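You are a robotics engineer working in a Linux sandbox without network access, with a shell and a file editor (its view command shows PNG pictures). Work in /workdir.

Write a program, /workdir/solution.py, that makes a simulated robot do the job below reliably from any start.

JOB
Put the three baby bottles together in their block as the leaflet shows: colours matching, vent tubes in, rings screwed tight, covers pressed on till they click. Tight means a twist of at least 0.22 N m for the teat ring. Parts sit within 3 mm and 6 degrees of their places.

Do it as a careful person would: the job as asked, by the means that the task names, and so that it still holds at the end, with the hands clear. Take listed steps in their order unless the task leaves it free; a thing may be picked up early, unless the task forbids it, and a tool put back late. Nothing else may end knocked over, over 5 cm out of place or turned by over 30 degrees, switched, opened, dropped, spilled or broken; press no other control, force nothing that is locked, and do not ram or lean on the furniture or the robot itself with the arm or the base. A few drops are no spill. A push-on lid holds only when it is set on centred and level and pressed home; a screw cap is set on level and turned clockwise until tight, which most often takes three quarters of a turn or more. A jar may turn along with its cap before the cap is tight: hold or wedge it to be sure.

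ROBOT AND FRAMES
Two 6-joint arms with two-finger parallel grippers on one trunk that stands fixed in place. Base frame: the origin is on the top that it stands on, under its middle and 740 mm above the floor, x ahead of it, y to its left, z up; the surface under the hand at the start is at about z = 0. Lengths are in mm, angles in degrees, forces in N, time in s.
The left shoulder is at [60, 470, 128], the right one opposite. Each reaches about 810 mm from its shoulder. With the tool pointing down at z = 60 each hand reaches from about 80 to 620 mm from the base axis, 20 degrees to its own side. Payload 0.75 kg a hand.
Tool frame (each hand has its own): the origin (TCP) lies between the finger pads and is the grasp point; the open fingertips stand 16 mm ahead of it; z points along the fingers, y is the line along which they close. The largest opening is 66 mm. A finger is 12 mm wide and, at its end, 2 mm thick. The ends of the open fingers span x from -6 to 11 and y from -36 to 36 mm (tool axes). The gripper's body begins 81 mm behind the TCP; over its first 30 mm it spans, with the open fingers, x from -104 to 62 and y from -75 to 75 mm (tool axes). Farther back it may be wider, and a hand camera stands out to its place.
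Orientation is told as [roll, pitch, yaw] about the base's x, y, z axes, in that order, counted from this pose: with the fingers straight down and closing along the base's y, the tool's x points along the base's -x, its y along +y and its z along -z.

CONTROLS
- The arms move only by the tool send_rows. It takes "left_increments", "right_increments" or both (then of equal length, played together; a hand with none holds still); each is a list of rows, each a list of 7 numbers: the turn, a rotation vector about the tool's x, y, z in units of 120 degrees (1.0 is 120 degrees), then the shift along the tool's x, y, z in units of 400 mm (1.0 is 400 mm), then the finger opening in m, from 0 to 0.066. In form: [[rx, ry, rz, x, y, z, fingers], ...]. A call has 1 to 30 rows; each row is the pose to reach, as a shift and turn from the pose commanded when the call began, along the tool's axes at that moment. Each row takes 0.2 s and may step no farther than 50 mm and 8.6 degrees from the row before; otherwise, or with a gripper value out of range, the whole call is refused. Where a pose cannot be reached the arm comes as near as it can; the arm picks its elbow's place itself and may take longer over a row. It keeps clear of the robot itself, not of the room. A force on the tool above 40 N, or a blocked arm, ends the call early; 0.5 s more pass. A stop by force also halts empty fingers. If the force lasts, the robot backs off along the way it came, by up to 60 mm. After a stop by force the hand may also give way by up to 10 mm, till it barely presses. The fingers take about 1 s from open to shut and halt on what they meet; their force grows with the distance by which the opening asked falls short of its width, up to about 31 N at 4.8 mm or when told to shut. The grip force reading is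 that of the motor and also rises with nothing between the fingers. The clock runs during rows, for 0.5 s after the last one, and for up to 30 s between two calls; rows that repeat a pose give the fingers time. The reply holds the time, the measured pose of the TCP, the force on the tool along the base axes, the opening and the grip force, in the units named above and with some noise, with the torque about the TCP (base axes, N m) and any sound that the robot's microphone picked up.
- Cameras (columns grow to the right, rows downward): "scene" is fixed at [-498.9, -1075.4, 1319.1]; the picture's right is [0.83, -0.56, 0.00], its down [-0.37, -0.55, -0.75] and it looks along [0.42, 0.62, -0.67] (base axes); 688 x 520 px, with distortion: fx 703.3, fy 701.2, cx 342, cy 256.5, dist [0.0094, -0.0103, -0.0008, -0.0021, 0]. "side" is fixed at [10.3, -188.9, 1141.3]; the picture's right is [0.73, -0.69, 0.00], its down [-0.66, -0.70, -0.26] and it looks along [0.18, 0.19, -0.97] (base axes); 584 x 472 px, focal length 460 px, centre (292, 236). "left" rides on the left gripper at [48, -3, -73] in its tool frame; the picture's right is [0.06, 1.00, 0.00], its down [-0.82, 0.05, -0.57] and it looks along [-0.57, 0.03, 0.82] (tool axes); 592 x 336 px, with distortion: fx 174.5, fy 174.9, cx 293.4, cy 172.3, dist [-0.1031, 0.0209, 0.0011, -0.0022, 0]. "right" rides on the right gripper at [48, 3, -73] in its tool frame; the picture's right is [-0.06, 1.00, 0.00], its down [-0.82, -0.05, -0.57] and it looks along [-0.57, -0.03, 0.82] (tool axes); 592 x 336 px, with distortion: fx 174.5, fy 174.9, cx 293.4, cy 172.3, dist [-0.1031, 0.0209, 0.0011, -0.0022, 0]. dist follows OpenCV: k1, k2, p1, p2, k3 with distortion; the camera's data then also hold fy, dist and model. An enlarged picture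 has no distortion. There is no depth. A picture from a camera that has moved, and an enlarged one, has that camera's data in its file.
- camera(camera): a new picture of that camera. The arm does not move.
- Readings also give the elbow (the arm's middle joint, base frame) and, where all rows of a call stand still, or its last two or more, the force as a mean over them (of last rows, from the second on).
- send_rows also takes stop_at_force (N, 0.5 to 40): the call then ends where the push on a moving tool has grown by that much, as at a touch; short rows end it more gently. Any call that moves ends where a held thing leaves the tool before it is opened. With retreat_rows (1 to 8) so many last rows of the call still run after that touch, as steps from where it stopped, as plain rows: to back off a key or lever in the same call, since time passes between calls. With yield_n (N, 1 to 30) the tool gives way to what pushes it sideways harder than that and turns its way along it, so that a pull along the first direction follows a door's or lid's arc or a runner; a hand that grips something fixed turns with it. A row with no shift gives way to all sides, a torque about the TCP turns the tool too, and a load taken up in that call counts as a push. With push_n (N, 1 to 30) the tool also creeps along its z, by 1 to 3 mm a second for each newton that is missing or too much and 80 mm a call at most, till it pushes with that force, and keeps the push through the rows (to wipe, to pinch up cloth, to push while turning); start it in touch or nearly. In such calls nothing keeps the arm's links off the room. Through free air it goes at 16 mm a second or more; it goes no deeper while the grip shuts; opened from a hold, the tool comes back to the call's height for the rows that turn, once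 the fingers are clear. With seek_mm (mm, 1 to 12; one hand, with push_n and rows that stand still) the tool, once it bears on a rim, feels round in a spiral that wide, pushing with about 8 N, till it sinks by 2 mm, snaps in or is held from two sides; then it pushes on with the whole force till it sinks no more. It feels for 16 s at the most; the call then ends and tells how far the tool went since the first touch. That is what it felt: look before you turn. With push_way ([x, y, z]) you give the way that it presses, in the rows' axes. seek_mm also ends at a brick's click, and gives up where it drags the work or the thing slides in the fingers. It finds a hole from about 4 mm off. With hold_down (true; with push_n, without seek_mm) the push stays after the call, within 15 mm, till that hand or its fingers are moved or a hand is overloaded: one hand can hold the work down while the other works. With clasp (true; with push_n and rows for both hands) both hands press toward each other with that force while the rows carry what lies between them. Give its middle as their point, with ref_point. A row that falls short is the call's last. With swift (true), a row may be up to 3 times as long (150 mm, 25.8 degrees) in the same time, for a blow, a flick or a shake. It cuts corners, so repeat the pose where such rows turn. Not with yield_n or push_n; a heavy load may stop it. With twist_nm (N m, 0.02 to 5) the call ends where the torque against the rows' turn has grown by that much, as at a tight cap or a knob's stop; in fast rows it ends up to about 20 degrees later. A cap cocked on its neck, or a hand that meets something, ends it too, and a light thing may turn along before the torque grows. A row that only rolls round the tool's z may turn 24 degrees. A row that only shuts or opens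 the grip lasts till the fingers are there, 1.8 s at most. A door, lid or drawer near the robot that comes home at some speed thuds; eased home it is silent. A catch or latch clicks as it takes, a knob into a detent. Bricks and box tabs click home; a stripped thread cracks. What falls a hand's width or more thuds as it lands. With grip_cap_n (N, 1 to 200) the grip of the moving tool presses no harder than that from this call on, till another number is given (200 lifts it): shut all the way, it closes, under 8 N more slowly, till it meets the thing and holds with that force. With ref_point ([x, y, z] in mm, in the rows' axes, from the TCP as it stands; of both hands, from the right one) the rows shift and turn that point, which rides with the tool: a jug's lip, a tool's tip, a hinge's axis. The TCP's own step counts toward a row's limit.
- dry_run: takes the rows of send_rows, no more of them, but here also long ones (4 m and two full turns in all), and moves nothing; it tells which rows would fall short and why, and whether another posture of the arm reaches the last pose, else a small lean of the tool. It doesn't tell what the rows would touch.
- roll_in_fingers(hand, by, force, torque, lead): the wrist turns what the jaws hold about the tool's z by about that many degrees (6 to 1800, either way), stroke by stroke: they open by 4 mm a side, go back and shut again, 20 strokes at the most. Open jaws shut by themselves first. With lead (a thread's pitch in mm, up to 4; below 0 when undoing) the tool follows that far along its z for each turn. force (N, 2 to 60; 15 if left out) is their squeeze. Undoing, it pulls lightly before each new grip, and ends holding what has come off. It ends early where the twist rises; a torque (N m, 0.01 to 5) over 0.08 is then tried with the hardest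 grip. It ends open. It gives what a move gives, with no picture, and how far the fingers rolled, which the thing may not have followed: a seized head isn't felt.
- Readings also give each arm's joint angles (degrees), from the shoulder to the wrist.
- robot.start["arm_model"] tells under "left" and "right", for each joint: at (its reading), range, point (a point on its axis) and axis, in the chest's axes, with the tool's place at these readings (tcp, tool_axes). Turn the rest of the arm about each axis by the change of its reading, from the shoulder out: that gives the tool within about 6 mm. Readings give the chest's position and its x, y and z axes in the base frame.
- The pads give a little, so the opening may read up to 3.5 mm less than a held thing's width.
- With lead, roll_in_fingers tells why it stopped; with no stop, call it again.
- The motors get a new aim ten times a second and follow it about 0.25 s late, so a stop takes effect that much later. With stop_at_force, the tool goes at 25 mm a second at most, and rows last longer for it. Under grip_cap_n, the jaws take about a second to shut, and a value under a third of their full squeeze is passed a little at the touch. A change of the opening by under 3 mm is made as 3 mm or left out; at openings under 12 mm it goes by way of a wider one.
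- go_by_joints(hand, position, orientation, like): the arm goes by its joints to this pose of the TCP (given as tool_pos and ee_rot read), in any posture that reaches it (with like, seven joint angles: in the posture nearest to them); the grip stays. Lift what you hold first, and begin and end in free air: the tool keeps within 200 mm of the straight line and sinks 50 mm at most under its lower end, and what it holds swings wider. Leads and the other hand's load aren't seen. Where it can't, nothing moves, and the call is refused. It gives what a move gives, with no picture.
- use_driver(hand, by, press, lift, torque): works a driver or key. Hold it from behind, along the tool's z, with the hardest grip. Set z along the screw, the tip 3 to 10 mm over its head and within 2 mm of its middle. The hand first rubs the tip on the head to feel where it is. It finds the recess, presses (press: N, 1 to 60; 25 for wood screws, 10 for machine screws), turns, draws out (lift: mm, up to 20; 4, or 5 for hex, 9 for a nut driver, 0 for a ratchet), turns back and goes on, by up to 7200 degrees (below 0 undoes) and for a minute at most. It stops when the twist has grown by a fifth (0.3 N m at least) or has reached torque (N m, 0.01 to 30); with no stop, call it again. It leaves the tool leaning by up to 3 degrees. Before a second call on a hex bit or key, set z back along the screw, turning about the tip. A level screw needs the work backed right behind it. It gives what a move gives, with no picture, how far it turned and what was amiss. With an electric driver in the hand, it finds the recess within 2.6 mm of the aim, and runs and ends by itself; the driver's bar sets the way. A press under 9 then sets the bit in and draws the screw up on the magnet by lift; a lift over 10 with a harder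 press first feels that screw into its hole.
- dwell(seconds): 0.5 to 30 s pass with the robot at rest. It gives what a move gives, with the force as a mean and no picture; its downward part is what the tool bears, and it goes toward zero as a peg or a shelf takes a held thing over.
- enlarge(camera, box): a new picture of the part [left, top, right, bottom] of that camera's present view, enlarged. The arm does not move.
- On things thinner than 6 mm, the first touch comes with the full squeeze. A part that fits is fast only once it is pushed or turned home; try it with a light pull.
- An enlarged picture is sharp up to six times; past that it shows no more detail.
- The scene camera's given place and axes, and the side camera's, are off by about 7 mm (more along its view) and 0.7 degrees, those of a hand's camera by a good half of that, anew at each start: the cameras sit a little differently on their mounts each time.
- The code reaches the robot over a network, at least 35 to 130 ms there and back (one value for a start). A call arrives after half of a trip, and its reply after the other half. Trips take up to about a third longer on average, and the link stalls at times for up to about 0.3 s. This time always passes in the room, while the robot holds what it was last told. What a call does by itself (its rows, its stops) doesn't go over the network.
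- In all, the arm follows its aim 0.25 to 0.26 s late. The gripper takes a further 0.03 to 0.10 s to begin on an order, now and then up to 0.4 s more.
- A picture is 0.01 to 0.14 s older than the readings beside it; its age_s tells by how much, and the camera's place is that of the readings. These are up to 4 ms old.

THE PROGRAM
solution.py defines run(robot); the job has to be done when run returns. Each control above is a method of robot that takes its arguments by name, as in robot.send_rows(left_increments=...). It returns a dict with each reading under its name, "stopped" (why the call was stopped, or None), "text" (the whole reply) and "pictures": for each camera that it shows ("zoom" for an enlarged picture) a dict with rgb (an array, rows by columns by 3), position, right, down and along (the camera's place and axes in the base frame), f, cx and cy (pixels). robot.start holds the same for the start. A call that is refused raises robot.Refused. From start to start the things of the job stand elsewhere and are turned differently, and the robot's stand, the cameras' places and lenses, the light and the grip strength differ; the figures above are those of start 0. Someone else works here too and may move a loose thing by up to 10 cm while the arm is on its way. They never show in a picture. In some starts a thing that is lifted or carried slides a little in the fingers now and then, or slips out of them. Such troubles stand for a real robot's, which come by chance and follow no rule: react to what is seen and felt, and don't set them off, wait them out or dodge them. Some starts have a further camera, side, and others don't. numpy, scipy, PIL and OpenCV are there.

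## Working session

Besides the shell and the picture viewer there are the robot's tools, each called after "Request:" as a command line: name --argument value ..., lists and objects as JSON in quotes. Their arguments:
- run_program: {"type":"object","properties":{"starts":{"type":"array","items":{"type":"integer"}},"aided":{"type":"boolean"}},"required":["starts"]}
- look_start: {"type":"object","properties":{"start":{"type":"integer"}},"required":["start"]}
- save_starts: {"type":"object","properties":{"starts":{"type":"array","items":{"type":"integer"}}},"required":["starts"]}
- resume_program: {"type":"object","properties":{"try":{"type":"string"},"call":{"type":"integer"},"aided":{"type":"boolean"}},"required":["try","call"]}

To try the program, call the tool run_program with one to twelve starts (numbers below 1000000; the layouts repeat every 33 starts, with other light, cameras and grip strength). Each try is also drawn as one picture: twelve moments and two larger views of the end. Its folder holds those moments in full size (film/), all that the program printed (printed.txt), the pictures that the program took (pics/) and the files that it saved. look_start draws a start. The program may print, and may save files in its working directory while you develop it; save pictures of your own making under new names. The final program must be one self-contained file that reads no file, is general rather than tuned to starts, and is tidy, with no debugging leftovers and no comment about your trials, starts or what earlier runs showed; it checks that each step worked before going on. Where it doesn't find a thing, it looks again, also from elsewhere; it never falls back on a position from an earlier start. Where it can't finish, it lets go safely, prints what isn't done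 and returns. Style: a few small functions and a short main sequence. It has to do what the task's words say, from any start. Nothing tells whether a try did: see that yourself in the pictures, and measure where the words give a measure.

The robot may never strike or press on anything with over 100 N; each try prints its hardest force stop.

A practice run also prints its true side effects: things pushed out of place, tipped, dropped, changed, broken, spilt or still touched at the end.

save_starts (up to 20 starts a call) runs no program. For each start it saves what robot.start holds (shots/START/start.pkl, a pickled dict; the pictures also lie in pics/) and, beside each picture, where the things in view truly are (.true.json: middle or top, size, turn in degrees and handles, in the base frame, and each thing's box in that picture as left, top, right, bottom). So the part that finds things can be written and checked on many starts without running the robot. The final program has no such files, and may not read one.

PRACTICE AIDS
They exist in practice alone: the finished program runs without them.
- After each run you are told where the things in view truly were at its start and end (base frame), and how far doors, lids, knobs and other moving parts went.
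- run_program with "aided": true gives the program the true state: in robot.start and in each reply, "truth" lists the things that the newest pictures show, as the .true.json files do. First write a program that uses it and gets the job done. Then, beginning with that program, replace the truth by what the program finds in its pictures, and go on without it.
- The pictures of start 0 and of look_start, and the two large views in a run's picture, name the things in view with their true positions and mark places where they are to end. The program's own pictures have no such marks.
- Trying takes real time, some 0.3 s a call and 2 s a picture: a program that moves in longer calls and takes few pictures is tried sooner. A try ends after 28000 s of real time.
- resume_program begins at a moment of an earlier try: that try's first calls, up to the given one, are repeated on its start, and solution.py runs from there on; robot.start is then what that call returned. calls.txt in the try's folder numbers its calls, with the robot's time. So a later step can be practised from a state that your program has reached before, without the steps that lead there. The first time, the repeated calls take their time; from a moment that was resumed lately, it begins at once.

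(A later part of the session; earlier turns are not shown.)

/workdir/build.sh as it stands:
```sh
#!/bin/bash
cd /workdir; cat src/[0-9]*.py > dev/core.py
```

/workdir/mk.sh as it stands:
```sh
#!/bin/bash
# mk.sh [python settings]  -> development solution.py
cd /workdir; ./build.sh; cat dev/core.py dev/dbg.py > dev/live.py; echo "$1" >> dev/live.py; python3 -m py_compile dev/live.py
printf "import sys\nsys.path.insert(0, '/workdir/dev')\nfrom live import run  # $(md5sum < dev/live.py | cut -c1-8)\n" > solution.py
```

```bash
cd /workdir; export OMP_NUM_THREADS=1 OPENBLAS_NUM_THREADS=1; ./build.sh; cat dev/rp.py | head -30; cd /tmp; time python3 /workdir/dev/t77.py settle skip go 2>&1 | tail -22
```

```text
"""offline replay of a recorded run with the present core"""
import sys,glob,os,pickle,json
sys.path.insert(0,'/workdir/dev')
src=open('/workdir/dev/core.py').read()+open('/workdir/dev/dbg.py').read()
exec(compile(src,'core+dbg','exec'))
class Fake:
    def __init__(s,run):
        s.dir='/workdir/runs/'+run; s.start,s.rec,s.events=pickle.load(open(s.dir+'/rec.pkl','rb'))
        files=sorted((f for f in glob.glob(s.dir+'/pics/*.png') if not os.path.basename(f).startswith('000_')),key=lambda f:int(os.path.basename(f).split('_')[0]))
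        ns=[i+1 for i,r in enumerate(s.rec) if r[0] in('camera','enlarge')]; assert len(ns)==len(files),(len(ns),len(files)); s.file=dict(zip(ns,files))
    def reply(s,**k):
        r=s.rec[s.n][2]; s.n+=1; D.n=s.n; D.truth=r.get('truth') or D.truth
        return dict(r,pictures={c:dict(p,rgb=cv2.imread(s.file[s.n])[:,:,::-1].copy()) for c,p in r['pictures'].items()})
    camera=enlarge=reply
def replay(run,stop=1e9,hook=None,draw=(),first=0):
    R=Fake(run); S=D.scene=Scene(R); fits={}
    fit0,acc0=S.fit,S.accept
    def fit(view,t,*a,**k): fits[t]=f=fit0(view,t,*a,**k); return f
    def acc(view,t,f): fits[t]=f; acc0(view,t,f)
    S.fit,S.accept=fit,acc
    dec=lambda c:S.things[c[1]] if c[0]=='T' else S.arms[c[1]] if c[0]=='A' else S.sought if c[0]=='L' else c[1]
    for n,m,args,*fl in R.events:
        if n>stop: break
        if fl and fl[0]:
            for t,(t.handled,h,t.seat,t.play,t.fitted,_) in zip(S.things,fl[0]): t.holder=None if h is None else S.things[h]
            S.sought=[t for t,f in zip(S.things,fl[0]) if f[-1]]
        a=[dec(c) for c in args]
        if m=='take':
            if n: a[0].take(R.rec[n-1][2])
        elif m=='look':
432 seen True share 0.68 rel [ -0.5  -1.5 155.4] ax [-3.4 -0.7] tooltilt 43 | bottle [358.1 135.5   7.8] 0.68 True tube [-2.1 -0.7 41.4] sd [0.5 1.  0.7]
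434 seen True share 0.66 rel [ -2.3  -0.9 120. ] ax [-3.9 -1.2] tooltilt 43 | bottle [358.1 135.6   7.7] 0.74 True tube [-1.9 -0.7 41.4] sd [0.5 0.9 0.6]
436 seen True share 0.72 rel [ -1.6  -0.3 118.3] ax [-5.4 -1.6] tooltilt 44 | bottle [358.1 135.7   7.7] 0.74 True tube [-1.9 -0.7 41.4] sd [0.5 0.8 0.6]
439 seen True share 0.70 rel [ -2.   -0.9 114.9] ax [-5.2 -1.4] tooltilt 44 | bottle [358.2 135.8   7.6] 0.59 True tube [-1.9 -0.7 41.4] sd [0.4 0.8 0.6]
441 seen True share 0.71 rel [ -3.7  -2.2 113.4] ax [-4.5 -1.4] tooltilt 43 | bottle [358.1 135.7   7.6] 0.63 True tube [-1.8 -0.7 41.4] sd [0.4 0.8 0.6]
444 seen True share 0.71 rel [ -3.   -0.9 114.2] ax [-5.1 -1.8] tooltilt 44 | bottle [358.2 135.7   7.6] 0.66 True tube [-1.8 -0.7 41.4] sd [0.4 0.8 0.6]
446 seen True share 0.70 rel [ -3.7  -0.7 109.3] ax [-4.9 -1.7] tooltilt 43 | bottle [358.1 135.5   7.6] 0.67 True tube [-1.8 -0.7 41.4] sd [0.4 0.8 0.5]
done False
454 seen True share 0.84 rel [  3.1   1.3 109. ] ax [19.   4.7] tooltilt 0 | bottle [358.4 135.9   7.5] 0.60 False tube [-1.8 -0.7 41.4] sd [0.7 0.8 2.4]
456 seen True share 0.87 rel [  3.    1.6 108.7] ax [19.   4.8] tooltilt 0 | bottle [358.5 135.9   7.5] 0.78 False tube [-1.8 -0.7 41.4] sd [0.6 0.6 1.5]
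done False
ring 3 [487.4  83.6  26.5]t64 leaflet [494.7   4.4   0.9] tube [-2.8 -7.7 41.7]
lift [ 0.  0. 55.]
[[inf inf inf inf inf inf inf inf inf inf inf inf inf 4.  inf 9.2 5.1]
 [inf inf inf inf inf inf inf inf inf inf inf inf inf inf inf inf inf]] 
 [[ 5.3  3.6  2.1  0.9  0.4  0.2  0.1  0.2  0.7  1.7  3.2  5.1  7.5  inf 10.5  inf  inf]
 [ 5.6  4.2  2.4  inf  inf  inf  inf  inf  inf  inf  4.6  6.7 10.6  inf 14.9  inf  inf]]
pick left [482.5  89.   34.3]t11 lean 110.0
put left None [154.  146.9  28.3]t63 [150.9 140.4  36.1]t8
pick left [149.5 135.6  33.3]t29 lean 90.0
put left bottleP [  0.    0.  105.5]t0 [357.6 145.  121.8]t90
2.5534024238586426
real	0m18.025s
user	0m17.699s
sys	0m0.214s
```

```bash
cd /workdir; ./mk.sh "CAP=1300; SPILLS={501:[('ring',(0,30,30))],502:[('ring',(0,-24,60)),('ring',(0,34,20))]}"; cat solution.py
```

```text
import sys
sys.path.insert(0, '/workdir/dev')
from live import run  # 32a452de
```

Request:
run_program --starts '[325,501,502]' --aided true

```text
start 325: the program ran to its end; ended at 1322 s after 593 calls; force stops 0; side effects: none; picture: runs/052_start325/film.png
truly, at the start (base frame, mm): bottle block middle [291.0, 62.0, 15.0], turned -131.0 degrees; vented bottle middle [285.0, 420.0, 56.0], turned -25.0 degrees; vent tube middle [342.0, 365.0, 12.0], turned -176.0 degrees; vented bottle middle [152.0, 268.0, 56.0], turned 118.0 degrees; vent tube middle [493.0, 304.0, 43.0], turned 100.0 degrees; vented bottle middle [380.0, 520.0, 56.0], turned 159.0 degrees; vent tube middle [200.0, 404.0, 43.0], turned 17.0 degrees; teat ring middle [468.0, -389.0, 27.0], turned -120.0 degrees; teat cover middle [353.0, -512.0, 25.0], turned -101.0 degrees; teat ring middle [70.0, -193.0, 27.0], turned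 29.0 degrees; teat cover middle [241.0, -225.0, 25.0], turned 171.0 degrees; teat ring middle [107.0, -295.0, 27.0], turned 0.0 degrees; teat cover middle [333.0, -321.0, 25.0], turned -71.0 degrees; tube stand middle [439.0, 331.0, 42.0], turned -93.0 degrees; bottle leaflet middle [581.0, -18.0, 133.0], turned -102.0 degrees
truly, at the end (base frame, mm): bottle block middle [292.0, 62.0, 15.0], turned -131.0 degrees; vented bottle middle [355.0, 134.0, 64.0], turned 97.0 degrees; vent tube middle [230.0, -9.0, 92.0], turned -78.0 degrees; vented bottle middle [292.0, 62.0, 64.0], turned -62.0 degrees; vent tube middle [356.0, 133.0, 92.0], turned -123.0 degrees; vented bottle middle [230.0, -10.0, 64.0], turned -124.0 degrees; vent tube middle [293.0, 62.0, 92.0], turned -167.0 degrees; teat ring middle [355.0, 134.0, 135.0], turned 157.0 degrees; teat cover middle [230.0, -10.0, 145.0], turned -20.0 degrees; teat ring middle [292.0, 62.0, 135.0], turned -30.0 degrees; teat cover middle [355.0, 134.0, 145.0], turned -161.0 degrees; teat ring middle [230.0, -10.0, 135.0], turned -25.0 degrees; teat cover middle [292.0, 62.0, 145.0], turned -65.0 degrees; tube stand middle [439.0, 331.0, 42.0], turned -93.0 degrees
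calls 593 clock 1322 real 2039 steps 12 troubles 1 #279 a ring is not where it was

start 501: the program ran to its end; ended at 657 s after 324 calls; force stops 0; side effects: none; picture: runs/052_start501/film.png
truly, at the start (base frame, mm): bottle block middle [119.0, -30.0, 15.0], turned 90.0 degrees; vented bottle middle [184.0, 315.0, 56.0], turned -118.0 degrees; vent tube middle [202.0, 208.0, 43.0], turned -68.0 degrees; vented bottle middle [52.0, 169.0, 56.0], turned 11.0 degrees; vent tube middle [317.0, 62.0, 43.0], turned 153.0 degrees; vented bottle middle [-31.0, 297.0, 56.0], turned -95.0 degrees; vent tube middle [306.0, 381.0, 12.0], turned 117.0 degrees; teat ring middle [261.0, -148.0, 27.0], turned -179.0 degrees; teat cover middle [187.0, -283.0, 25.0], turned 166.0 degrees; teat ring middle [317.0, -292.0, 27.0], turned -95.0 degrees; teat cover middle [327.0, -465.0, 25.0], turned 99.0 degrees; teat ring middle [291.0, -578.0, 27.0], turned 114.0 degrees; teat cover middle [202.0, -530.0, 25.0], turned 111.0 degrees; bottle leaflet middle [488.0, 25.0, 133.0], turned -86.0 degrees; tube stand middle [305.0, 230.0, 42.0], turned -90.0 degrees
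truly, at the end (base frame, mm): bottle block middle [119.0, -30.0, 15.0], turned 90.0 degrees; vented bottle middle [118.0, -124.0, 64.0], turned -156.0 degrees; vent tube middle [120.0, -31.0, 93.0], turned -87.0 degrees; vented bottle middle [120.0, -31.0, 64.0], turned 22.0 degrees; vent tube middle [121.0, 63.0, 93.0], turned 133.0 degrees; vented bottle middle [121.0, 65.0, 64.0], turned -55.0 degrees; vent tube middle [121.0, -127.0, 93.0], turned 149.0 degrees; teat ring middle [54.0, -69.0, 15.0], turned 96.0 degrees; teat cover middle [187.0, -283.0, 25.0], turned 166.0 degrees; teat ring middle [317.0, -292.0, 27.0], turned -95.0 degrees; teat cover middle [327.0, -465.0, 25.0], turned 99.0 degrees; teat ring middle [291.0, -578.0, 27.0], turned 114.0 degrees; teat cover middle [202.0, -530.0, 25.0], turned 111.0 degrees; tube stand middle [305.0, 230.0, 42.0], turned -90.0 degrees; spare teats box middle [625.0, 420.0, 75.0], turned -83.0 degrees
Stopped, because a ring cannot be grasped.
Not fitted: green ring, orange ring, purple ring, white cover, white cover, white cover
calls 324 clock 657 real 752 steps 7 troubles 12 #210 the arm stopped: forced drop; #226 a ring cannot be grasped; #233 a ring cannot be grasped; #244 a ring cannot be grasped; #253 a ring cannot be grasped; #264 a ring cannot be grasped; #271 a ring cannot be grasped; #282 a ring cannot be grasped; #291 a ring cannot be grasped; #302 a ring canno

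start 502: the program ran to its end; ended at 986 s after 478 calls; force stops 0; side effects: feed purple ring on the floor; picture: runs/052_start502/film.png
truly, at the start (base frame, mm): bottle block middle [218.0, -133.0, 15.0], turned -42.0 degrees; vented bottle middle [184.0, 387.0, 56.0], turned 153.0 degrees; vent tube middle [498.0, 315.0, 43.0], turned 159.0 degrees; vented bottle middle [297.0, 77.0, 56.0], turned 41.0 degrees; vent tube middle [177.0, 131.0, 43.0], turned -170.0 degrees; vented bottle middle [162.0, 298.0, 56.0], turned -19.0 degrees; vent tube middle [286.0, 244.0, 12.0], turned 14.0 degrees; teat ring middle [468.0, -435.0, 27.0], turned 88.0 degrees; teat cover middle [359.0, -325.0, 25.0], turned -143.0 degrees; teat ring middle [278.0, -553.0, 27.0], turned 161.0 degrees; teat cover middle [250.0, -367.0, 25.0], turned -51.0 degrees; teat ring middle [130.0, -328.0, 27.0], turned 169.0 degrees; teat cover middle [403.0, -567.0, 25.0], turned 180.0 degrees; bottle leaflet middle [532.0, -124.0, 133.0], turned -83.0 degrees; tube stand middle [405.0, 230.0, 42.0], turned -90.0 degrees
truly, at the end (base frame, mm): bottle block middle [218.0, -134.0, 15.0], turned -42.0 degrees; vented bottle middle [147.0, -71.0, 64.0], turned 100.0 degrees; vent tube middle [148.0, -70.0, 93.0], turned 92.0 degrees; vented bottle middle [218.0, -134.0, 64.0], turned 30.0 degrees; vent tube middle [290.0, -195.0, 93.0], turned 153.0 degrees; vented bottle middle [289.0, -197.0, 64.0], turned 176.0 degrees; vent tube middle [219.0, -136.0, 93.0], turned 152.0 degrees; teat ring middle [-558.0, -357.0, -713.0], turned -153.0 degrees; teat cover middle [359.0, -325.0, 25.0], turned -143.0 degrees; teat ring middle [278.0, -553.0, 27.0],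 turned 161.0 degrees; teat cover middle [250.0, -367.0, 25.0], turned -51.0 degrees; teat ring middle [130.0, -328.0, 27.0], turned 169.0 degrees; teat cover middle [403.0, -567.0, 25.0], turned 180.0 degrees; tube stand middle [405.0, 230.0, 42.0], turned -90.0 degrees
Stopped, because a ring is nowhere to be seen.
Not fitted: green ring, orange ring, purple ring, white cover, white cover, white cover
calls 478 clock 986 real 1158 steps 7 troubles 2 #207 the arm stopped: forced drop; #473 a ring is nowhere to be seen
```

```bash
cd /workdir; cat lg.sh; ./lg.sh 052_start325 255 310 230
```

```text
#!/bin/bash
# lg.sh run from to [width]
awk -v a=$2 -v b=$3 '{n=substr($1,2)+0} n>=a&&n<=b' /workdir/runs/$1/log.txt | grep -v '> travel\|> check_load\|> sight' | sed 's/  */ /g; s/\[ /[/g; s/ \]/]/g' | cut -d' ' -f1,3- | cut -c1-${4:-260}
#255 . r3 p[233.4 -15.6 136.5] F[3 5 30] Tz-0.03 gap40.9 
#256 . r3 p[235.2 -15.9 136.5] F[-9 8 29] Tz0.06 gap40.9 
#257 . r22 p[235.2 -16.1 136.6] F[-4 8 24] Tz0.53 gap40.9 {'twist_nm': 0.4} 
#258 . r3 p[235. -15.9 136.7] F[-3 -4 0] Tz-0.10 gap40.9 
#259 . r1 p[234.8 -16.8 136.9] F[-1 -4 -2] Tz0.01 gap58.0 
#260 . r16 p[231.9 -14.7 137.6] F[0 -3 -2] Tz-0.02 gap58.0 
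#260 home [-0.3 -0.1 0.2] -> [-0.3 -0.1 0.2]
#260 < False
#260 > stroke right [0.5 0. 30.4]t0 36 0.4 -8
#261 . r1 p[231.4 -15.6 137.7] F[-3 -8 0] Tz0.00 gap41.4 {'grip_cap_n': 200} 
#262 . r3 p[233.5 -15.6 136.7] F[4 8 31] Tz0.00 gap41.3 
#263 . r3 p[230.4 -13.9 136.7] F[7 -15 24] Tz0.02 gap41.3 
#264 . r22 p[230.6 -12.5 136.9] F[-1 -1 1] Tz-0.10 gap40.9 {'twist_nm': 0.4} stopped in row 12 (right hand): the torque grew by the amount asked; the commanded pose is now the measured one
#265 . r3 p[230.6 -12.6 137.] F[-1 -1 0] Tz-0.09 gap40.9 
#266 . r1 p[231.1 -12.4 137.] F[2 5 1] Tz-0.12 gap58.0 
#267 . r12 p[230.2 -16. 136.2] F[0 1 0] Tz-0.02 gap58.0 
#267 home [-1.2 -0.4 -1.3] -> [-1.2 -0.4 -1.3]
#267 < True
#267 > stroke right [0.5 0. 30.4]t0 36 0.33 8
#268 . r1 p[230.2 -16.6 136.9] F[1 0 0] Tz0.06 gap40.9 {'grip_cap_n': 200} 
#269 . r3 p[230.5 -16.8 136.7] F[0 1 32] Tz0.00 gap40.9 
#270 . r3 p[232.4 -17.3 136.7] F[-8 11 32] Tz0.02 gap40.9 
#271 . r22 p[233.5 -18. 136.7] F[-2 -5 0] Tz-0.09 gap40.9 {'twist_nm': 0.33} stopped in row 6 (right hand): the torque grew by the amount asked; the commanded pose is now the measured one
#272 . r3 p[233.5 -18. 136.8] F[0 1 0] Tz0.06 gap40.9 
#273 . r1 p[234.5 -18.2 136.7] F[0 1 0] Tz0.02 gap58.0 
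#274 . r11 p[229.9 -17.3 134.2] F[-1 -3 -1] Tz-0.04 gap58.0 
#274 home [-0.3 -0.8 -3.1] -> [-0.3 -0.8 -3.1]
#274 < True
#274 > let_go right
#275 . r1 p[229.8 -17.5 134.4] F[-2 -4 -4] Tz-0.03 gap65.9 
#276 . r12 p[230.1 -15.8 192.5] F[2 7 1] Tz0.02 gap65.9 
#277 look r -bottleG 0.00 v0.1 s0.0 [-95.4 -0.9 8.1] ax[-0.1 -0.1] e[3 0 0] t0/0; ringG 0.85 v1.0 s0.6 [0. -0.7 99.1] ax[-0.1 0.3] e[4 0 -1] t0/0; -tube0 0.00 v0.0 s0.0 [-0.7 0.1 41.5] ax[-0. -0.] e[4 -1 0] t0/0
#277 === step 7 ring real 857
#277 > fit_next ring
#277 > install ringO bottleO
#277 > pick right ringO [75.2 -192.7 21.4]t20 [0. 0. 55.]
#277 > reach_for right ringO [75.2 -192.7 21.4]t20 66
#278 . r29 p[89. -212.8 77.7] F[1 2 -1] Tz0.08 gap65.9 
#279 look r -ringO(c3>2) 0.00 v1.0 s0.0 [74.4 -192. -0.1] e[45 70 -1] t0/0
#279 !! TROUBLE a ring is not where it was
#279 > recover 
#280 . r3 p[89.3 -212.3 77.8] F[-2 -2 -1] Tz0.00 gap65.9 
#280 > let_go right
#281 . r1 p[89.3 -212.3 77.8] F[-1 -3 0] Tz-0.05 gap65.9 
#282 . r12 p[103.5 -226.7 134.1] F[0 0 0] Tz0.11 gap65.9 
#282 > fit_next ring
#282 > inspect [74.4 -192. 0.] 45 270
#283 . r15 p[115.8 -240.7 270.4] F[0 0 0] Tz-0.01 gap65.9 
#284 > lose ringO
#284 look r 
#285 look r 
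#286 look r 
#286 > inspect [35.6 -261.7 0.] -45 270
#287 . r27 p[5.6 -310.3 273.6] F[1 1 0] Tz0.05 gap65.9 
#288 look r ringO 0.78 v1.0 s2.1 [34.4 -261.6 -1.] e[5 0 -2] t2/0
#289 look r ringO 0.90 v1.0 s0.6 [34.4 -261.8 -1.1] e[5 0 -2] t2/0
#290 look r ringO 0.92 v1.0 s1.0 [34.3 -261.9 -0.8] e[5 0 -1] t1/0
#290 > install ringO bottleO
#290 > pick right ringO [34.6 -262.6 20.7]t19 [0. 0. 55.]
#290 > reach_for right ringO [34.6 -262.6 20.7]t19 66
#291 . r30 p[47.5 -282.8 77.4] F[1 0 -1] Tz0.07 gap65.9 
#292 look r ringO 0.86 v1.0 s0.7 [34.2 -261.7 -0.9] e[5 0 -1] t1/0
#293 . r11 p[39.2 -273.9 40.7] F[-1 -2 2] Tz-0.02 gap65.9 
#294 look r ringO 0.90 v1.0 s0.4 [34.2 -261.7 -1.] e[5 0 -2] t1/0
#295 . r10 p[33.2 -268.3 20.7] F[-1 -2 -1] Tz-0.03 gap65.9 
#295 home [5.4 -5.6 20.] -> [-0. 0. -0.2]
#296 . r1 p[31.8 -268.7 20.3] F[-3 -1 0] Tz-0.07 gap47.5 {'grip_cap_n': 200} 
#297 . r12 p[33.3 -268.6 74.7] F[0 0 1] Tz0.01 gap47.3 
#298 look r ringO 0.87 v0.8 s1.0 [5.9 0. 20.1] ax[-18.5 -0.1] e[5 0 -2] t1/0
#298 > put right bottleO [0. 0. 105.5]t0 [295.3 63.6 134.5]t19
#299 . r26 p[295.3 56.8 174.] F[-5 -8 -5] Tz-0.02 gap47.3 
#300 look r block 0.75 v0.3 s0.5 [294.8 62.7 -0.2] e[4 1 0] t0/0; bottleO 0.86 v0.5 s0.9 [1.2 0.8 8.3] ax[0.1 -0.] e[4 1 0] t0/0; ringO 0.74 v0.8 s1.1 [5.5 0. 20.9] ax[-18.1 -0.] e[4 1 -2] t0/1; tube2 0.78 v0.3 s0.2 [0.2 0.6 41.3]
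#300 > peek right bottleO [295.1 64.4 113.6]
#301 . r11 p[271.1 81.7 174.2] F[1 2 0] Tz0.00 gap47.3 
#302 look r block 0.82 v0.2 s0.5 [294.7 62.7 -0.2] e[4 1 0] t0/0; bottleO 0.87 v0.6 s0.4 [1.2 0.8 8.3] ax[0.1 -0.] e[4 1 0] t0/0; ringO 0.78 v0.8 s0.7 [5.2 0.1 21.2] ax[-17.9 -0.1] e[3 1 -2] t1/1; tube2 0.90 v0.8 s0.4 [-0.1 0.7 41
#303 . r11 p[294.1 56.1 177.3] F[0 2 -1] Tz-0.11 gap47.3 
#304 . r11 p[295.7 58.7 149.5] F[5 12 3] Tz-0.06 gap47.3 
#305 look r block 0.80 v0.2 s0.3 [294.7 62.7 -0.2] e[4 1 0] t0/0; bottleO 0.73 v0.4 s0.3 [1.2 0.8 8.3] ax[0.2 -0.] e[4 1 0] t0/0; ringO 0.76 v0.8 s0.4 [5.1 0.1 21.5] ax[-17.8 -0.2] e[4 1 -3] t0/1; -tube2 0.00 v0.1 s0.0 [-0.1 0.7 4
#306 . r10 p[296. 57.2 150.8] F[3 8 2] Tz-0.01 gap47.3 
#306 home [0.5 2. -0.8] -> [0.8 0.4 0.5]
#307 . r18 p[296.3 56.7 141.9] F[2 3 0] Tz0.00 gap47.3 
#307 at [1.1 -0. 6.6] lead [-0.1 -0.1]
#308 . r16 p[297.1 56.5 139.2] F[-3 -7 -2] Tz0.01 gap47.3 
#308 at [2. -0.2 3.9] lead [-0.1 -0.1]
#309 look r block 0.75 v0.2 s0.5 [294.6 62.8 -0.2] e[4 1 0] t0/0; bottleO 0.69 v0.3 s0.4 [1.2 0.8 8.3] ax[0.2 -0.] e[4 1 0] t0/0; ringO 0.75 v0.8 s0.3 [5. 0.1 21.6] ax[-17.9 -0.2] e[3 2 -3] t0/1; -tube2 0.00 v0.0 s0.0 [-0.1 0.7 41
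#310 . r15 p[295.5 58.1 142.] F[-1 -2 0] Tz-0.01 gap47.3 
#310 at [0.3 1.5 7.1] lead [-0.1 -0.1]
```

```bash
cd /workdir; for f in runs/0[2-5]*/log.txt; do n=$(grep -c 'TROUBLE' $f); s=$(grep 'TROUBLE' $f | grep -i 'slip\|left the\|leaves\|lost\|no longer' | grep -v forced | cut -c1-110 | tr '\n' ';'); [ -n "$s" ] && echo "$(dirname $f | cut -d/ -f2): $s"; done; ls runs | wc -l; ls runs/0[2-5]*/log.txt | wc -l
```

```text
021_start0: #489 595s         !! TROUBLE the left arm stopped: stopped in row 6 (left hand): the held thing left the tool;;
021_start2: #538 775s       !! TROUBLE a cover has slipped;#630 871s       !! TROUBLE a cover has slipped;
021_start3: #190 230s       !! TROUBLE a bottle has slipped;
021_start4: #557 736s       !! TROUBLE a cover has slipped;#603 781s       !! TROUBLE a cover has slipped;#608 785s       !! TROUBLE a cover has slipped;#613 789s       !! TROUBLE a cover has slipped;#618 793s       !! TROUBLE a cover has slipped;
021_start5: #203 256s       !! TROUBLE a tube has slipped;#208 261s       !! TROUBLE a tube has slipped;#215 268s       !! TROUBLE a tube has slipped;#222 277s       !! TROUBLE a tube has slipped;#229 286s       !! TROUBLE a tube has slipped;#239 295s       !! TROUBLE a tube has slipped;#248 304s       !! TROUBLE a tube has slipped;
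045_start84: #166 367s       !! TROUBLE the left arm stopped: stopped in row 8 (left hand): the held thing left the tool; t;
116
64
```

```bash
cd /workdir; ./lg.sh 052_start501 195 235 200
```

```text
#195 . l12 p[123.1 -85.9 192.8] F[0 0 -1] Tz0.03 gap28.8 
#196 look l block 0.72 v0.2 s0.5 [115.6 -31.3 -0.7] e[-3 -1 -1] t0/0; -bottleO 0.00 v0.0 s0.0 [-1.8 -0.7 8.2] ax[-0.1 0.] e[-4 -2 0] t0/0; bottleP 0.67 v0.7 s1.1 [-95. 1. 7.9] ax[0. 0.1] e[-4 -2 -1] t
#196 === step 6 ring real 543
#196 > fit_next ring
#196 > install ringP bottleP
#196 > pick right ringP [256.9 -147.6 19.6]t0 [0. 0. 55.]
#196 > reach_for right ringP [256.9 -147.6 19.6]t0 66
#196 > park left
#197 . l30 p[273.8 473.4 318.1] F[-4 -1 -6] Tz0.04 gap28.8 
#198 . l4 p[272.1 471.3 318.3] F[0 0 0] Tz-0.01 gap28.8 
#199 . r26 p[256.4 -134.8 83.] F[1 3 1] Tz0.00 gap65.9 
#200 look r ringP 0.79 v1.0 s0.9 [255.7 -150.2 -0.3] e[-5 -2 -1] t0/0
#201 . r11 p[254.7 -137.7 43.] F[2 5 -1] Tz-0.01 gap65.9 
#202 look r ringP 0.81 v1.0 s0.5 [255.7 -150.3 -0.3] e[-5 -2 -1] t0/0
#203 . r10 p[255.5 -140. 22.4] F[0 1 -2] Tz-0.01 gap65.9 
#203 home [-0.7 2. 20.3] -> [-0.1 -0.1 -0.3]
#204 . r1 p[255. -140.7 22.3] F[-1 -2 1] Tz0.01 gap48.6 {'grip_cap_n': 200} 
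#205 . r12 p[254.5 -140.7 78.4] F[0 -2 -1] Tz0.04 gap48.6 
#206 look r ringP 0.87 v0.8 s0.3 [1.3 0. 19.8] ax[0.4 0.] e[-5 -3 -1] t0/0
#206 > put right bottleP [0. 0. 105.5]t0 [113.9 -125.4 132.2]t0
#207 . r18 p[107.2 -117. 181.7] F[0 2 0] Tz0.01 gap48.6 
#207 FORCED SPILL ringP [-30. 0.3 30.]
#208 . r11 p[76.3 -116.9 211.5] F[0 4 1] Tz0.01 gap48.6 
#209 . r1 p[76.3 -117. 211.5] F[0 5 3] Tz0.01 gap65.9 heard: thud
#210 . r8 p[76.3 -117.2 211.4] F[0 4 1] Tz-0.02 gap0.0 
#210 !! TROUBLE the arm stopped: forced drop
#210 > recover 
#210 > lose ringP
#211 . r3 p[76.3 -117.2 211.4] F[0 1 0] Tz-0.01 gap0.0 
#211 > let_go right
#212 . r1 p[76.3 -117.2 211.5] F[0 0 0] Tz0.00 gap16.0 
#213 . r12 p[77.3 -117.3 270.9] F[-1 0 -1] Tz-0.04 gap16.0 
#213 > fit_next ring
#213 > inspect [83.8 -125.8 0.] 45 270
#214 . r20 p[114.9 -161.1 277.3] F[-1 -1 -2] Tz-0.09 gap16.0 
#215 look r bottleP 0.80 v0.6 s1.8 [-95.3 0.9 7.8] ax[-0. 0.1] e[-4 -3 -1] t0/0; tube2 0.89 v0.8 s1.0 [-2.5 -0. 41.7] ax[-0. 0.] e[-7 -2 -2] t0/0; ringP(c0>1) 0.62 v0.8 s3.4 [46. -92.9 26.4] e[-6 -2 -
#216 > lose ringP
#216 look r bottleP 0.86 v0.6 s1.4 [-95.7 0.8 7.7] ax[-0.1 0.] e[-4 -3 -1] t0/0; -ringP(c1>0) 0.74 v0.8 s5.0 [46.2 -93.2 26.4] e[-6 -3 -4] t125/116; tube2 0.73 v0.8 s1.0 [-2.1 -0.6 41.7] ax[-0. 0.] e[
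#217 look r bottleP 0.86 v0.6 s1.3 [-96. 0.9 7.6] ax[-0.1 0.] e[-4 -3 -1] t0/0; tube2 0.73 v0.8 s0.6 [-1.9 -0.7 41.7] ax[-0. 0.] e[-6 -2 -2] t0/0
#217 > inspect [46.9 -85.8 0.] -45 270
#218 . r25 p[-2. -124. 273.2] F[0 0 0] Tz-0.04 gap16.0 
#219 look r ringP(c0>1) 0.87 v1.0 s1.6 [38.1 -93.2 28.3] e[-6 -3 2] t116/116
#220 look r ringP 0.86 v1.0 s0.8 [37.9 -93.6 29.1] e[-6 -3 3] t115/116
#221 look r ringP 0.89 v1.0 s0.2 [37.9 -93.7 29.3] e[-6 -3 3] t115/116
#221 > inspect [41.4 -86.3 0.] 115 270
#222 . r30 p[86.1 -121.3 306.2] F[-2 -6 -5] Tz0.01 gap16.0 
#223 . r11 p[88.5 -50.8 275.8] F[2 8 5] Tz0.02 gap16.0 
#224 look r block 0.84 v0.4 s0.7 [115.6 -31.3 -0.6] e[-3 -1 -1] t0/0; bottleO 0.99 v0.5 s0.3 [-1.6 -0. 8.3] ax[-0.1 0.] e[-4 -2 0] t0/0; bottleP 0.64 v0.6 s0.7 [-95.6 0.9 7.8] ax[-0. 0.] e[-4 -3 -1] t
#225 look r block 0.75 v0.2 s0.5 [115.5 -31.3 -0.6] e[-3 -1 -1] t0/0; bottleO 0.92 v0.5 s0.3 [-1.5 0. 8.3] ax[-0.1 0.] e[-4 -2 0] t0/0; -bottleP 0.93 v0.1 s0.3 [-95.6 0.9 7.8] ax[-0. 0.] e[-4 -3 -1] t
#226 look r block 0.79 v0.3 s0.2 [115.5 -31.4 -0.6] e[-3 -1 -1] t0/0; bottleO 0.94 v0.5 s0.2 [-1.5 0. 8.4] ax[-0.1 0.] e[-4 -2 0] t0/0; bottleP 0.83 v0.6 s1.1 [-95.5 0.9 7.8] ax[-0. 0.] e[-4 -3 -1] t0
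#226 > install ringP bottleP
#226 !! TROUBLE a ring cannot be grasped
#226 > recover 
#227 . r3 p[88.4 -51.1 275.5] F[0 -4 -3] Tz0.00 gap16.0 
#227 > let_go right
#228 . r1 p[88.3 -51.2 275.7] F[-1 -5 -3] Tz-0.01 gap32.0 
#229 . r12 p[101.7 -42.8 337.4] F[-3 -8 -10] Tz-0.37 gap32.0 
#229 > fit_next ring
#229 > inspect [42.4 -85.1 0.] 45 270
#230 . r23 p[77.6 -118.7 276.6] F[0 0 0] Tz-0.05 gap32.0 
#231 look r bottleP 0.71 v0.5 s0.8 [-95.5 0.8 7.8] ax[-0. 0.] e[-4 -3 -1] t0/0; ringP 0.63 v1.0 s1.2 [38.8 -92.4 25.] e[-4 -2 -1] t115/116; tube2 0.89 v1.0 s0.5 [-2.1 -1.3 42.] ax[-0. -0.] e[-6 -2 -2]
#232 look r bottleP 0.82 v0.5 s0.3 [-95.4 0.8 7.8] ax[-0. 0.] e[-4 -3 -1] t0/0; ringP 0.74 v1.0 s0.7 [38.7 -92.4 25.2] e[-5 -2 -1] t115/116; tube2 0.94 v1.0 s0.4 [-2.1 -1.4 41.9] ax[-0. -0.] e[-5 -2 -
#233 look r bottleP 0.83 v0.5 s0.4 [-95.4 0.8 7.8] ax[-0. 0.] e[-4 -3 -1] t0/0; ringP 0.77 v1.0 s0.7 [38.7 -92.4 25.3] e[-5 -2 -1] t115/116; tube2 0.95 v1.0 s0.3 [-2.1 -1.5 41.9] ax[-0. 0.] e[-5 -2 -2
#233 > install ringP bottleP
#233 !! TROUBLE a ring cannot be grasped
#233 > recover 
#234 . r3 p[77.6 -121.4 276.6] F[-1 -3 -4] Tz0.00 gap32.0 
#234 > let_go right
#235 . r1 p[77.5 -121.5 276.8] F[-1 -4 -4] Tz-0.08 gap48.0 
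```

```bash
cd /workdir; ./build.sh; python3 dev/lint.py; cp dev/core.py solution.py; cp dev/core.py keep/v5.py; md5sum solution.py keep/v5.py
```

```text
long route 27
unused def run
long scan 26
long follow 27
unused local read_marks votes
unused local read_marks votes
unused name votes 1226
unused name votes 1231
undefined set()
long lines [] lines 1779
0a8dd4fe627d6f729d4e4dd4acbe9a38  solution.py
0a8dd4fe627d6f729d4e4dd4acbe9a38  keep/v5.py
```

Request:
run_program --starts '[660,661,662,664,668,669]' --aided false

```text
start 660: the program ran to its end; ended at 1248 s after 576 calls; force stops 0; side effects: none; picture: runs/053_start660/film.png
truly, at the start (base frame, mm): bottle block middle [163.0, 148.0, 15.0], turned -105.0 degrees; vented bottle middle [247.0, 561.0, 56.0], turned -42.0 degrees; vent tube middle [475.0, 453.0, 43.0], turned 106.0 degrees; vented bottle middle [300.0, 356.0, 56.0], turned 87.0 degrees; vent tube middle [504.0, 371.0, 43.0], turned 109.0 degrees; vented bottle middle [298.0, 153.0, 56.0], turned 23.0 degrees; vent tube middle [193.0, 452.0, 12.0], turned 3.0 degrees; teat ring middle [142.0, -305.0, 27.0], turned 116.0 degrees; teat cover middle [306.0, 34.0, 25.0], turned -129.0 degrees; teat ring middle [149.0, -198.0, 27.0], turned 139.0 degrees; teat cover middle [375.0, -170.0, 25.0], turned 53.0 degrees; teat ring middle [379.0, 181.0, 27.0], turned 176.0 degrees; teat cover middle [294.0, -383.0, 25.0], turned 172.0 degrees; tube stand middle [420.0, 444.0, 42.0], turned -96.0 degrees; milk filters box middle [725.0, -740.0, 80.0], turned -83.0 degrees
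truly, at the end (base frame, mm): bottle block middle [163.0, 148.0, 15.0], turned -105.0 degrees; vented bottle middle [187.0, 239.0, 64.0], turned 46.0 degrees; vent tube middle [162.0, 147.0, 92.0], turned -154.0 degrees; vented bottle middle [163.0, 148.0, 64.0], turned -163.0 degrees; vent tube middle [138.0, 57.0, 92.0], turned -162.0 degrees; vented bottle middle [138.0, 57.0, 64.0], turned -166.0 degrees; vent tube middle [188.0, 239.0, 92.0], turned 9.0 degrees; teat ring middle [187.0, 239.0, 135.0], turned 173.0 degrees; teat cover middle [187.0, 239.0, 145.0], turned -126.0 degrees; teat ring middle [163.0, 148.0, 135.0], turned 130.0 degrees; teat cover middle [163.0, 148.0, 145.0], turned 47.0 degrees; teat ring middle [138.0, 57.0, 135.0], turned 151.0 degrees; teat cover middle [138.0, 57.0, 145.0], turned -130.0 degrees; tube stand middle [420.0, 444.0, 42.0], turned -96.0 degrees

start 661: the program ran to its end; ended at 1709 s after 723 calls; force stops 0; side effects: none; picture: runs/053_start661/film.png
truly, at the start (base frame, mm): bottle block middle [291.0, -129.0, 15.0], turned -176.0 degrees; vented bottle middle [500.0, 386.0, 56.0], turned -179.0 degrees; vent tube middle [397.0, 103.0, 43.0], turned -24.0 degrees; vented bottle middle [249.0, 312.0, 56.0], turned -62.0 degrees; vent tube middle [423.0, 338.0, 16.0], turned 126.0 degrees; vented bottle middle [168.0, 216.0, 56.0], turned -77.0 degrees; vent tube middle [297.0, 52.0, 43.0], turned 124.0 degrees; teat ring middle [325.0, -279.0, 27.0], turned 94.0 degrees; teat cover middle [419.0, -285.0, 25.0], turned 64.0 degrees; teat ring middle [237.0, -379.0, 27.0], turned -69.0 degrees; teat cover middle [542.0, -422.0, 25.0], turned 127.0 degrees; teat ring middle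 [196.0, 71.0, 27.0], turned -144.0 degrees; teat cover middle [341.0, -564.0, 25.0], turned 75.0 degrees; bottle leaflet middle [600.0, -57.0, 133.0], turned -93.0 degrees; tube stand middle [409.0, 263.0, 42.0], turned -89.0 degrees
truly, at the end (base frame, mm): bottle block middle [289.0, -130.0, 15.0], turned -177.0 degrees; vented bottle middle [384.0, -124.0, 64.0], turned 156.0 degrees; vent tube middle [192.0, -136.0, 92.0], turned 156.0 degrees; vented bottle middle [289.0, -130.0, 64.0], turned 6.0 degrees; vent tube middle [384.0, -125.0, 92.0], turned 12.0 degrees; vented bottle middle [193.0, -135.0, 64.0], turned 102.0 degrees; vent tube middle [290.0, -130.0, 92.0], turned -164.0 degrees; teat ring middle [384.0, -124.0, 135.0], turned 22.0 degrees; teat cover middle [384.0, -124.0, 145.0], turned 84.0 degrees; teat ring middle [289.0, -130.0, 135.0], turned -138.0 degrees; teat cover middle [193.0, -135.0, 145.0], turned 164.0 degrees; teat ring middle [193.0, -135.0, 135.0], turned -126.0 degrees; teat cover middle [289.0, -130.0, 145.0], turned 141.0 degrees; tube stand middle [409.0, 263.0, 42.0], turned -88.0 degrees

start 662: the program ran to its end; ended at 1193 s after 554 calls; force stops 0; side effects: none; picture: runs/053_start662/film.png
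truly, at the start (base frame, mm): bottle block middle [181.0, -27.0, 15.0], turned -76.0 degrees; vented bottle middle [128.0, 274.0, 56.0], turned -119.0 degrees; vent tube middle [146.0, 389.0, 53.0], turned -101.0 degrees; vented bottle middle [332.0, -97.0, 56.0], turned 174.0 degrees; vent tube middle [376.0, 80.0, 43.0], turned 153.0 degrees; vented bottle middle [245.0, 348.0, 56.0], turned -83.0 degrees; vent tube middle [323.0, 427.0, 43.0], turned 68.0 degrees; teat ring middle [318.0, -219.0, 27.0], turned -160.0 degrees; teat cover middle [152.0, -353.0, 25.0], turned 148.0 degrees; teat ring middle [295.0, -301.0, 27.0], turned 178.0 degrees; teat cover middle [436.0, -454.0, 25.0], turned 99.0 degrees; teat ring middle [108.0, -250.0, 27.0], turned -106.0 degrees; teat cover middle [228.0, -437.0, 25.0], turned -130.0 degrees; bottle leaflet middle [539.0, -146.0, 133.0], turned -83.0 degrees; tube stand middle [355.0, 280.0, 42.0], turned -90.0 degrees
truly, at the end (base frame, mm): bottle block middle [182.0, -27.0, 15.0], turned -76.0 degrees; vented bottle middle [158.0, 65.0, 64.0], turned 48.0 degrees; vent tube middle [158.0, 65.0, 92.0], turned 39.0 degrees; vented bottle middle [181.0, -26.0, 64.0], turned 8.0 degrees; vent tube middle [204.0, -117.0, 92.0], turned -11.0 degrees; vented bottle middle [204.0, -118.0, 64.0], turned 69.0 degrees; vent tube middle [181.0, -26.0, 92.0], turned -167.0 degrees; teat ring middle [158.0, 65.0, 135.0], turned -148.0 degrees; teat cover middle [181.0, -26.0, 145.0], turned 176.0 degrees; teat ring middle [181.0, -26.0, 135.0], turned -162.0 degrees; teat cover middle [204.0, -118.0, 145.0], turned 173.0 degrees; teat ring middle [204.0, -118.0, 135.0], turned -110.0 degrees; teat cover middle [158.0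, 65.0, 145.0], turned -56.0 degrees; tube stand middle [355.0, 280.0, 42.0], turned -90.0 degrees

start 664: the program ran to its end; ended at 1172 s after 533 calls; force stops 0; side effects: none; picture: runs/053_start664/film.png
truly, at the start (base frame, mm): bottle block middle [208.0, -102.0, 15.0], turned -57.0 degrees; vented bottle middle [240.0, 350.0, 56.0], turned 28.0 degrees; vent tube middle [388.0, 393.0, 43.0], turned -8.0 degrees; vented bottle middle [258.0, 128.0, 56.0], turned -170.0 degrees; vent tube middle [370.0, -23.0, 43.0], turned 84.0 degrees; vented bottle middle [436.0, 55.0, 56.0], turned 166.0 degrees; vent tube middle [197.0, 240.0, 12.0], turned 75.0 degrees; teat ring middle [253.0, -329.0, 27.0], turned 177.0 degrees; teat cover middle [367.0, -330.0, 25.0], turned 167.0 degrees; teat ring middle [289.0, -431.0, 27.0], turned -161.0 degrees; teat cover middle [373.0, -111.0, 25.0], turned -163.0 degrees; teat ring middle [442.0, -408.0, 27.0], turned 157.0 degrees; teat cover middle [352.0, -513.0, 25.0], turned -89.0 degrees; tube stand middle [405.0, 230.0, 42.0], turned -90.0 degrees; spare teats box middle [725.0, 420.0, 75.0], turned -83.0 degrees
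truly, at the end (base frame, mm): bottle block middle [208.0, -102.0, 15.0], turned -57.0 degrees; vented bottle middle [158.0, -23.0, 64.0], turned 54.0 degrees; vent tube middle [157.0, -22.0, 92.0], turned 3.0 degrees; vented bottle middle [209.0, -103.0, 64.0], turned 31.0 degrees; vent tube middle [260.0, -183.0, 92.0], turned -41.0 degrees; vented bottle middle [260.0, -182.0, 64.0], turned 60.0 degrees; vent tube middle [209.0, -102.0, 92.0], turned 14.0 degrees; teat ring middle [158.0, -23.0, 135.0], turned 99.0 degrees; teat cover middle [209.0, -103.0, 145.0], turned -149.0 degrees; teat ring middle [209.0, -103.0, 135.0], turned -74.0 degrees; teat cover middle [260.0, -182.0, 145.0], turned -160.0 degrees; teat ring middle [260.0, -182.0, 135.0], turned -101.0 degrees; teat cover middle [158.0, -23.0, 145.0], turned -5.0 degrees; tube stand middle [405.0, 230.0, 42.0], turned -90.0 degrees

start 668: the program ran to its end; ended at 1341 s after 605 calls; force stops 0; side effects: none; picture: runs/053_start668/film.png
truly, at the start (base frame, mm): bottle block middle [232.0, 99.0, 15.0], turned 0.0 degrees; vented bottle middle [85.0, 328.0, 56.0], turned -33.0 degrees; vent tube middle [433.0, 270.0, 43.0], turned -65.0 degrees; vented bottle middle [153.0, -33.0, 56.0], turned -5.0 degrees; vent tube middle [162.0, 228.0, 43.0], turned -57.0 degrees; vented bottle middle [265.0, 248.0, 56.0], turned 69.0 degrees; vent tube middle [437.0, 415.0, 12.0], turned -83.0 degrees; teat ring middle [365.0, -436.0, 27.0], turned 96.0 degrees; teat cover middle [349.0, -256.0, 25.0], turned -123.0 degrees; teat ring middle [353.0, -71.0, 27.0], turned -73.0 degrees; teat cover middle [151.0, -300.0, 25.0], turned -72.0 degrees; teat ring middle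 [182.0, -186.0, 27.0], turned 47.0 degrees; teat cover middle [232.0, -102.0, 25.0], turned 163.0 degrees; tube stand middle [355.0, 330.0, 42.0], turned -90.0 degrees; bottle leaflet middle [552.0, 10.0, 133.0], turned -84.0 degrees
truly, at the end (base frame, mm): bottle block middle [232.0, 99.0, 15.0], turned 0.0 degrees; vented bottle middle [137.0, 99.0, 64.0], turned 114.0 degrees; vent tube middle [325.0, 98.0, 92.0], turned 44.0 degrees; vented bottle middle [232.0, 99.0, 64.0], turned 150.0 degrees; vent tube middle [233.0, 98.0, 92.0], turned 95.0 degrees; vented bottle middle [326.0, 98.0, 64.0], turned -149.0 degrees; vent tube middle [137.0, 100.0, 92.0], turned 31.0 degrees; teat ring middle [137.0, 99.0, 135.0], turned 110.0 degrees; teat cover middle [232.0, 99.0, 145.0], turned 117.0 degrees; teat ring middle [232.0, 99.0, 135.0], turned -101.0 degrees; teat cover middle [137.0, 99.0, 145.0], turned -30.0 degrees; teat ring middle [326.0, 98.0, 135.0], turned -77.0 degrees; teat cover middle [326.0, 98.0, 145.0], turned -174.0 degrees; tube stand middle [355.0, 330.0, 42.0], turned -90.0 degrees

start 669: the program ran to its end; ended at 1148 s after 521 calls; force stops 1, the hardest at 40 N; side effects: none; picture: runs/053_start669/film.png
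truly, at the start (base frame, mm): bottle block middle [177.0, -50.0, 15.0], turned 99.0 degrees; vented bottle middle [366.0, 11.0, 56.0], turned 171.0 degrees; vent tube middle [448.0, 296.0, 43.0], turned -113.0 degrees; vented bottle middle [316.0, 93.0, 56.0], turned 115.0 degrees; vent tube middle [199.0, 314.0, 43.0], turned 137.0 degrees; vented bottle middle [256.0, 411.0, 56.0], turned -150.0 degrees; vent tube middle [416.0, 106.0, 42.0], turned -24.0 degrees; teat ring middle [457.0, -309.0, 27.0], turned -134.0 degrees; teat cover middle [217.0, -452.0, 25.0], turned 36.0 degrees; teat ring middle [285.0, -284.0, 27.0], turned -2.0 degrees; teat cover middle [322.0, -183.0, 25.0], turned 160.0 degrees; teat ring middle [208.0, -329.0, 27.0], turned 157.0 degrees; teat cover middle [296.0, -386.0, 25.0], turned 175.0 degrees; tube stand middle [405.0, 230.0, 42.0], turned -90.0 degrees; bottle leaflet middle [591.0, -38.0, 133.0], turned -83.0 degrees
truly, at the end (base frame, mm): bottle block middle [177.0, -51.0, 15.0], turned 99.0 degrees; vented bottle middle [191.0, -144.0, 64.0], turned -102.0 degrees; vent tube middle [176.0, -50.0, 92.0], turned 2.0 degrees; vented bottle middle [176.0, -51.0, 64.0], turned -69.0 degrees; vent tube middle [191.0, -144.0, 92.0], turned 176.0 degrees; vented bottle middle [162.0, 42.0, 64.0], turned 2.0 degrees; vent tube middle [163.0, 42.0, 92.0], turned -173.0 degrees; teat ring middle [191.0, -144.0, 135.0], turned 154.0 degrees; teat cover middle [176.0, -51.0, 145.0], turned 106.0 degrees; teat ring middle [176.0, -51.0, 135.0], turned 35.0 degrees; teat cover middle [162.0, 42.0, 145.0], turned -166.0 degrees; teat ring middle [162.0, 42.0, 135.0], turned -142.0 degrees; teat cover middle [191.0, -144.0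, 145.0], turned -143.0 degrees; tube stand middle [405.0, 231.0, 42.0], turned -90.0 degrees
```

```bash
cd /workdir; md5sum solution.py keep/v5.py; for d in runs/053_*; do echo "$d: [$(cat $d/printed.txt)]"; done; cat dev/endview.py; python3 dev/endview.py $(ls runs | grep '^053_'); grep -n -i 'force\|stopp' runs/053_start669/calls.txt | grep -v 'twist\|torque' | head
```

```text
0a8dd4fe627d6f729d4e4dd4acbe9a38  solution.py
0a8dd4fe627d6f729d4e4dd4acbe9a38  keep/v5.py
runs/053_start660: []
runs/053_start661: []
runs/053_start662: []
runs/053_start664: []
runs/053_start668: []
runs/053_start669: []
"""crops of the block at the first and last moment of tries"""
import sys,glob,cv2,numpy as np
rows=[]
for run in sys.argv[1:]:
    f=sorted(glob.glob('/workdir/runs/%s/film/*.png'%run)); a,b=cv2.imread(f[0]),cv2.imread(f[-1])
    h=cv2.cvtColor(b,cv2.COLOR_BGR2HSV); m=((h[...,0]>5)&(h[...,0]<17)&(h[...,1]>130)&(h[...,2]>90)).astype(np.uint8)
    d=(np.abs(a.astype(int)-b).sum(2)>60).astype(np.float32); m=cv2.morphologyEx(m,cv2.MORPH_CLOSE,np.ones((9,9)))
    n,lab,st,c=cv2.connectedComponentsWithStats(m); k=1+np.argmax([min((d*(lab==i)).sum(),st[i,4]*(st[i,4]<9000)) for i in range(1,n)]); x,y=c[k].astype(int)
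    crop=lambda im:cv2.resize(cv2.getRectSubPix(im,(170,150),(int(x),int(y)-15)),None,fx=2,fy=2,interpolation=cv2.INTER_CUBIC)
    r=np.hstack([crop(a),crop(b)]); cv2.putText(r,run,(4,18),0,.6,(0,255,255),2); rows.append(r)
rows+=[0*rows[0]]*(len(rows)%2)
cv2.imwrite('/workdir/v/a.png',np.vstack([np.hstack(rows[i:i+2]) for i in range(0,len(rows),2)]))
```

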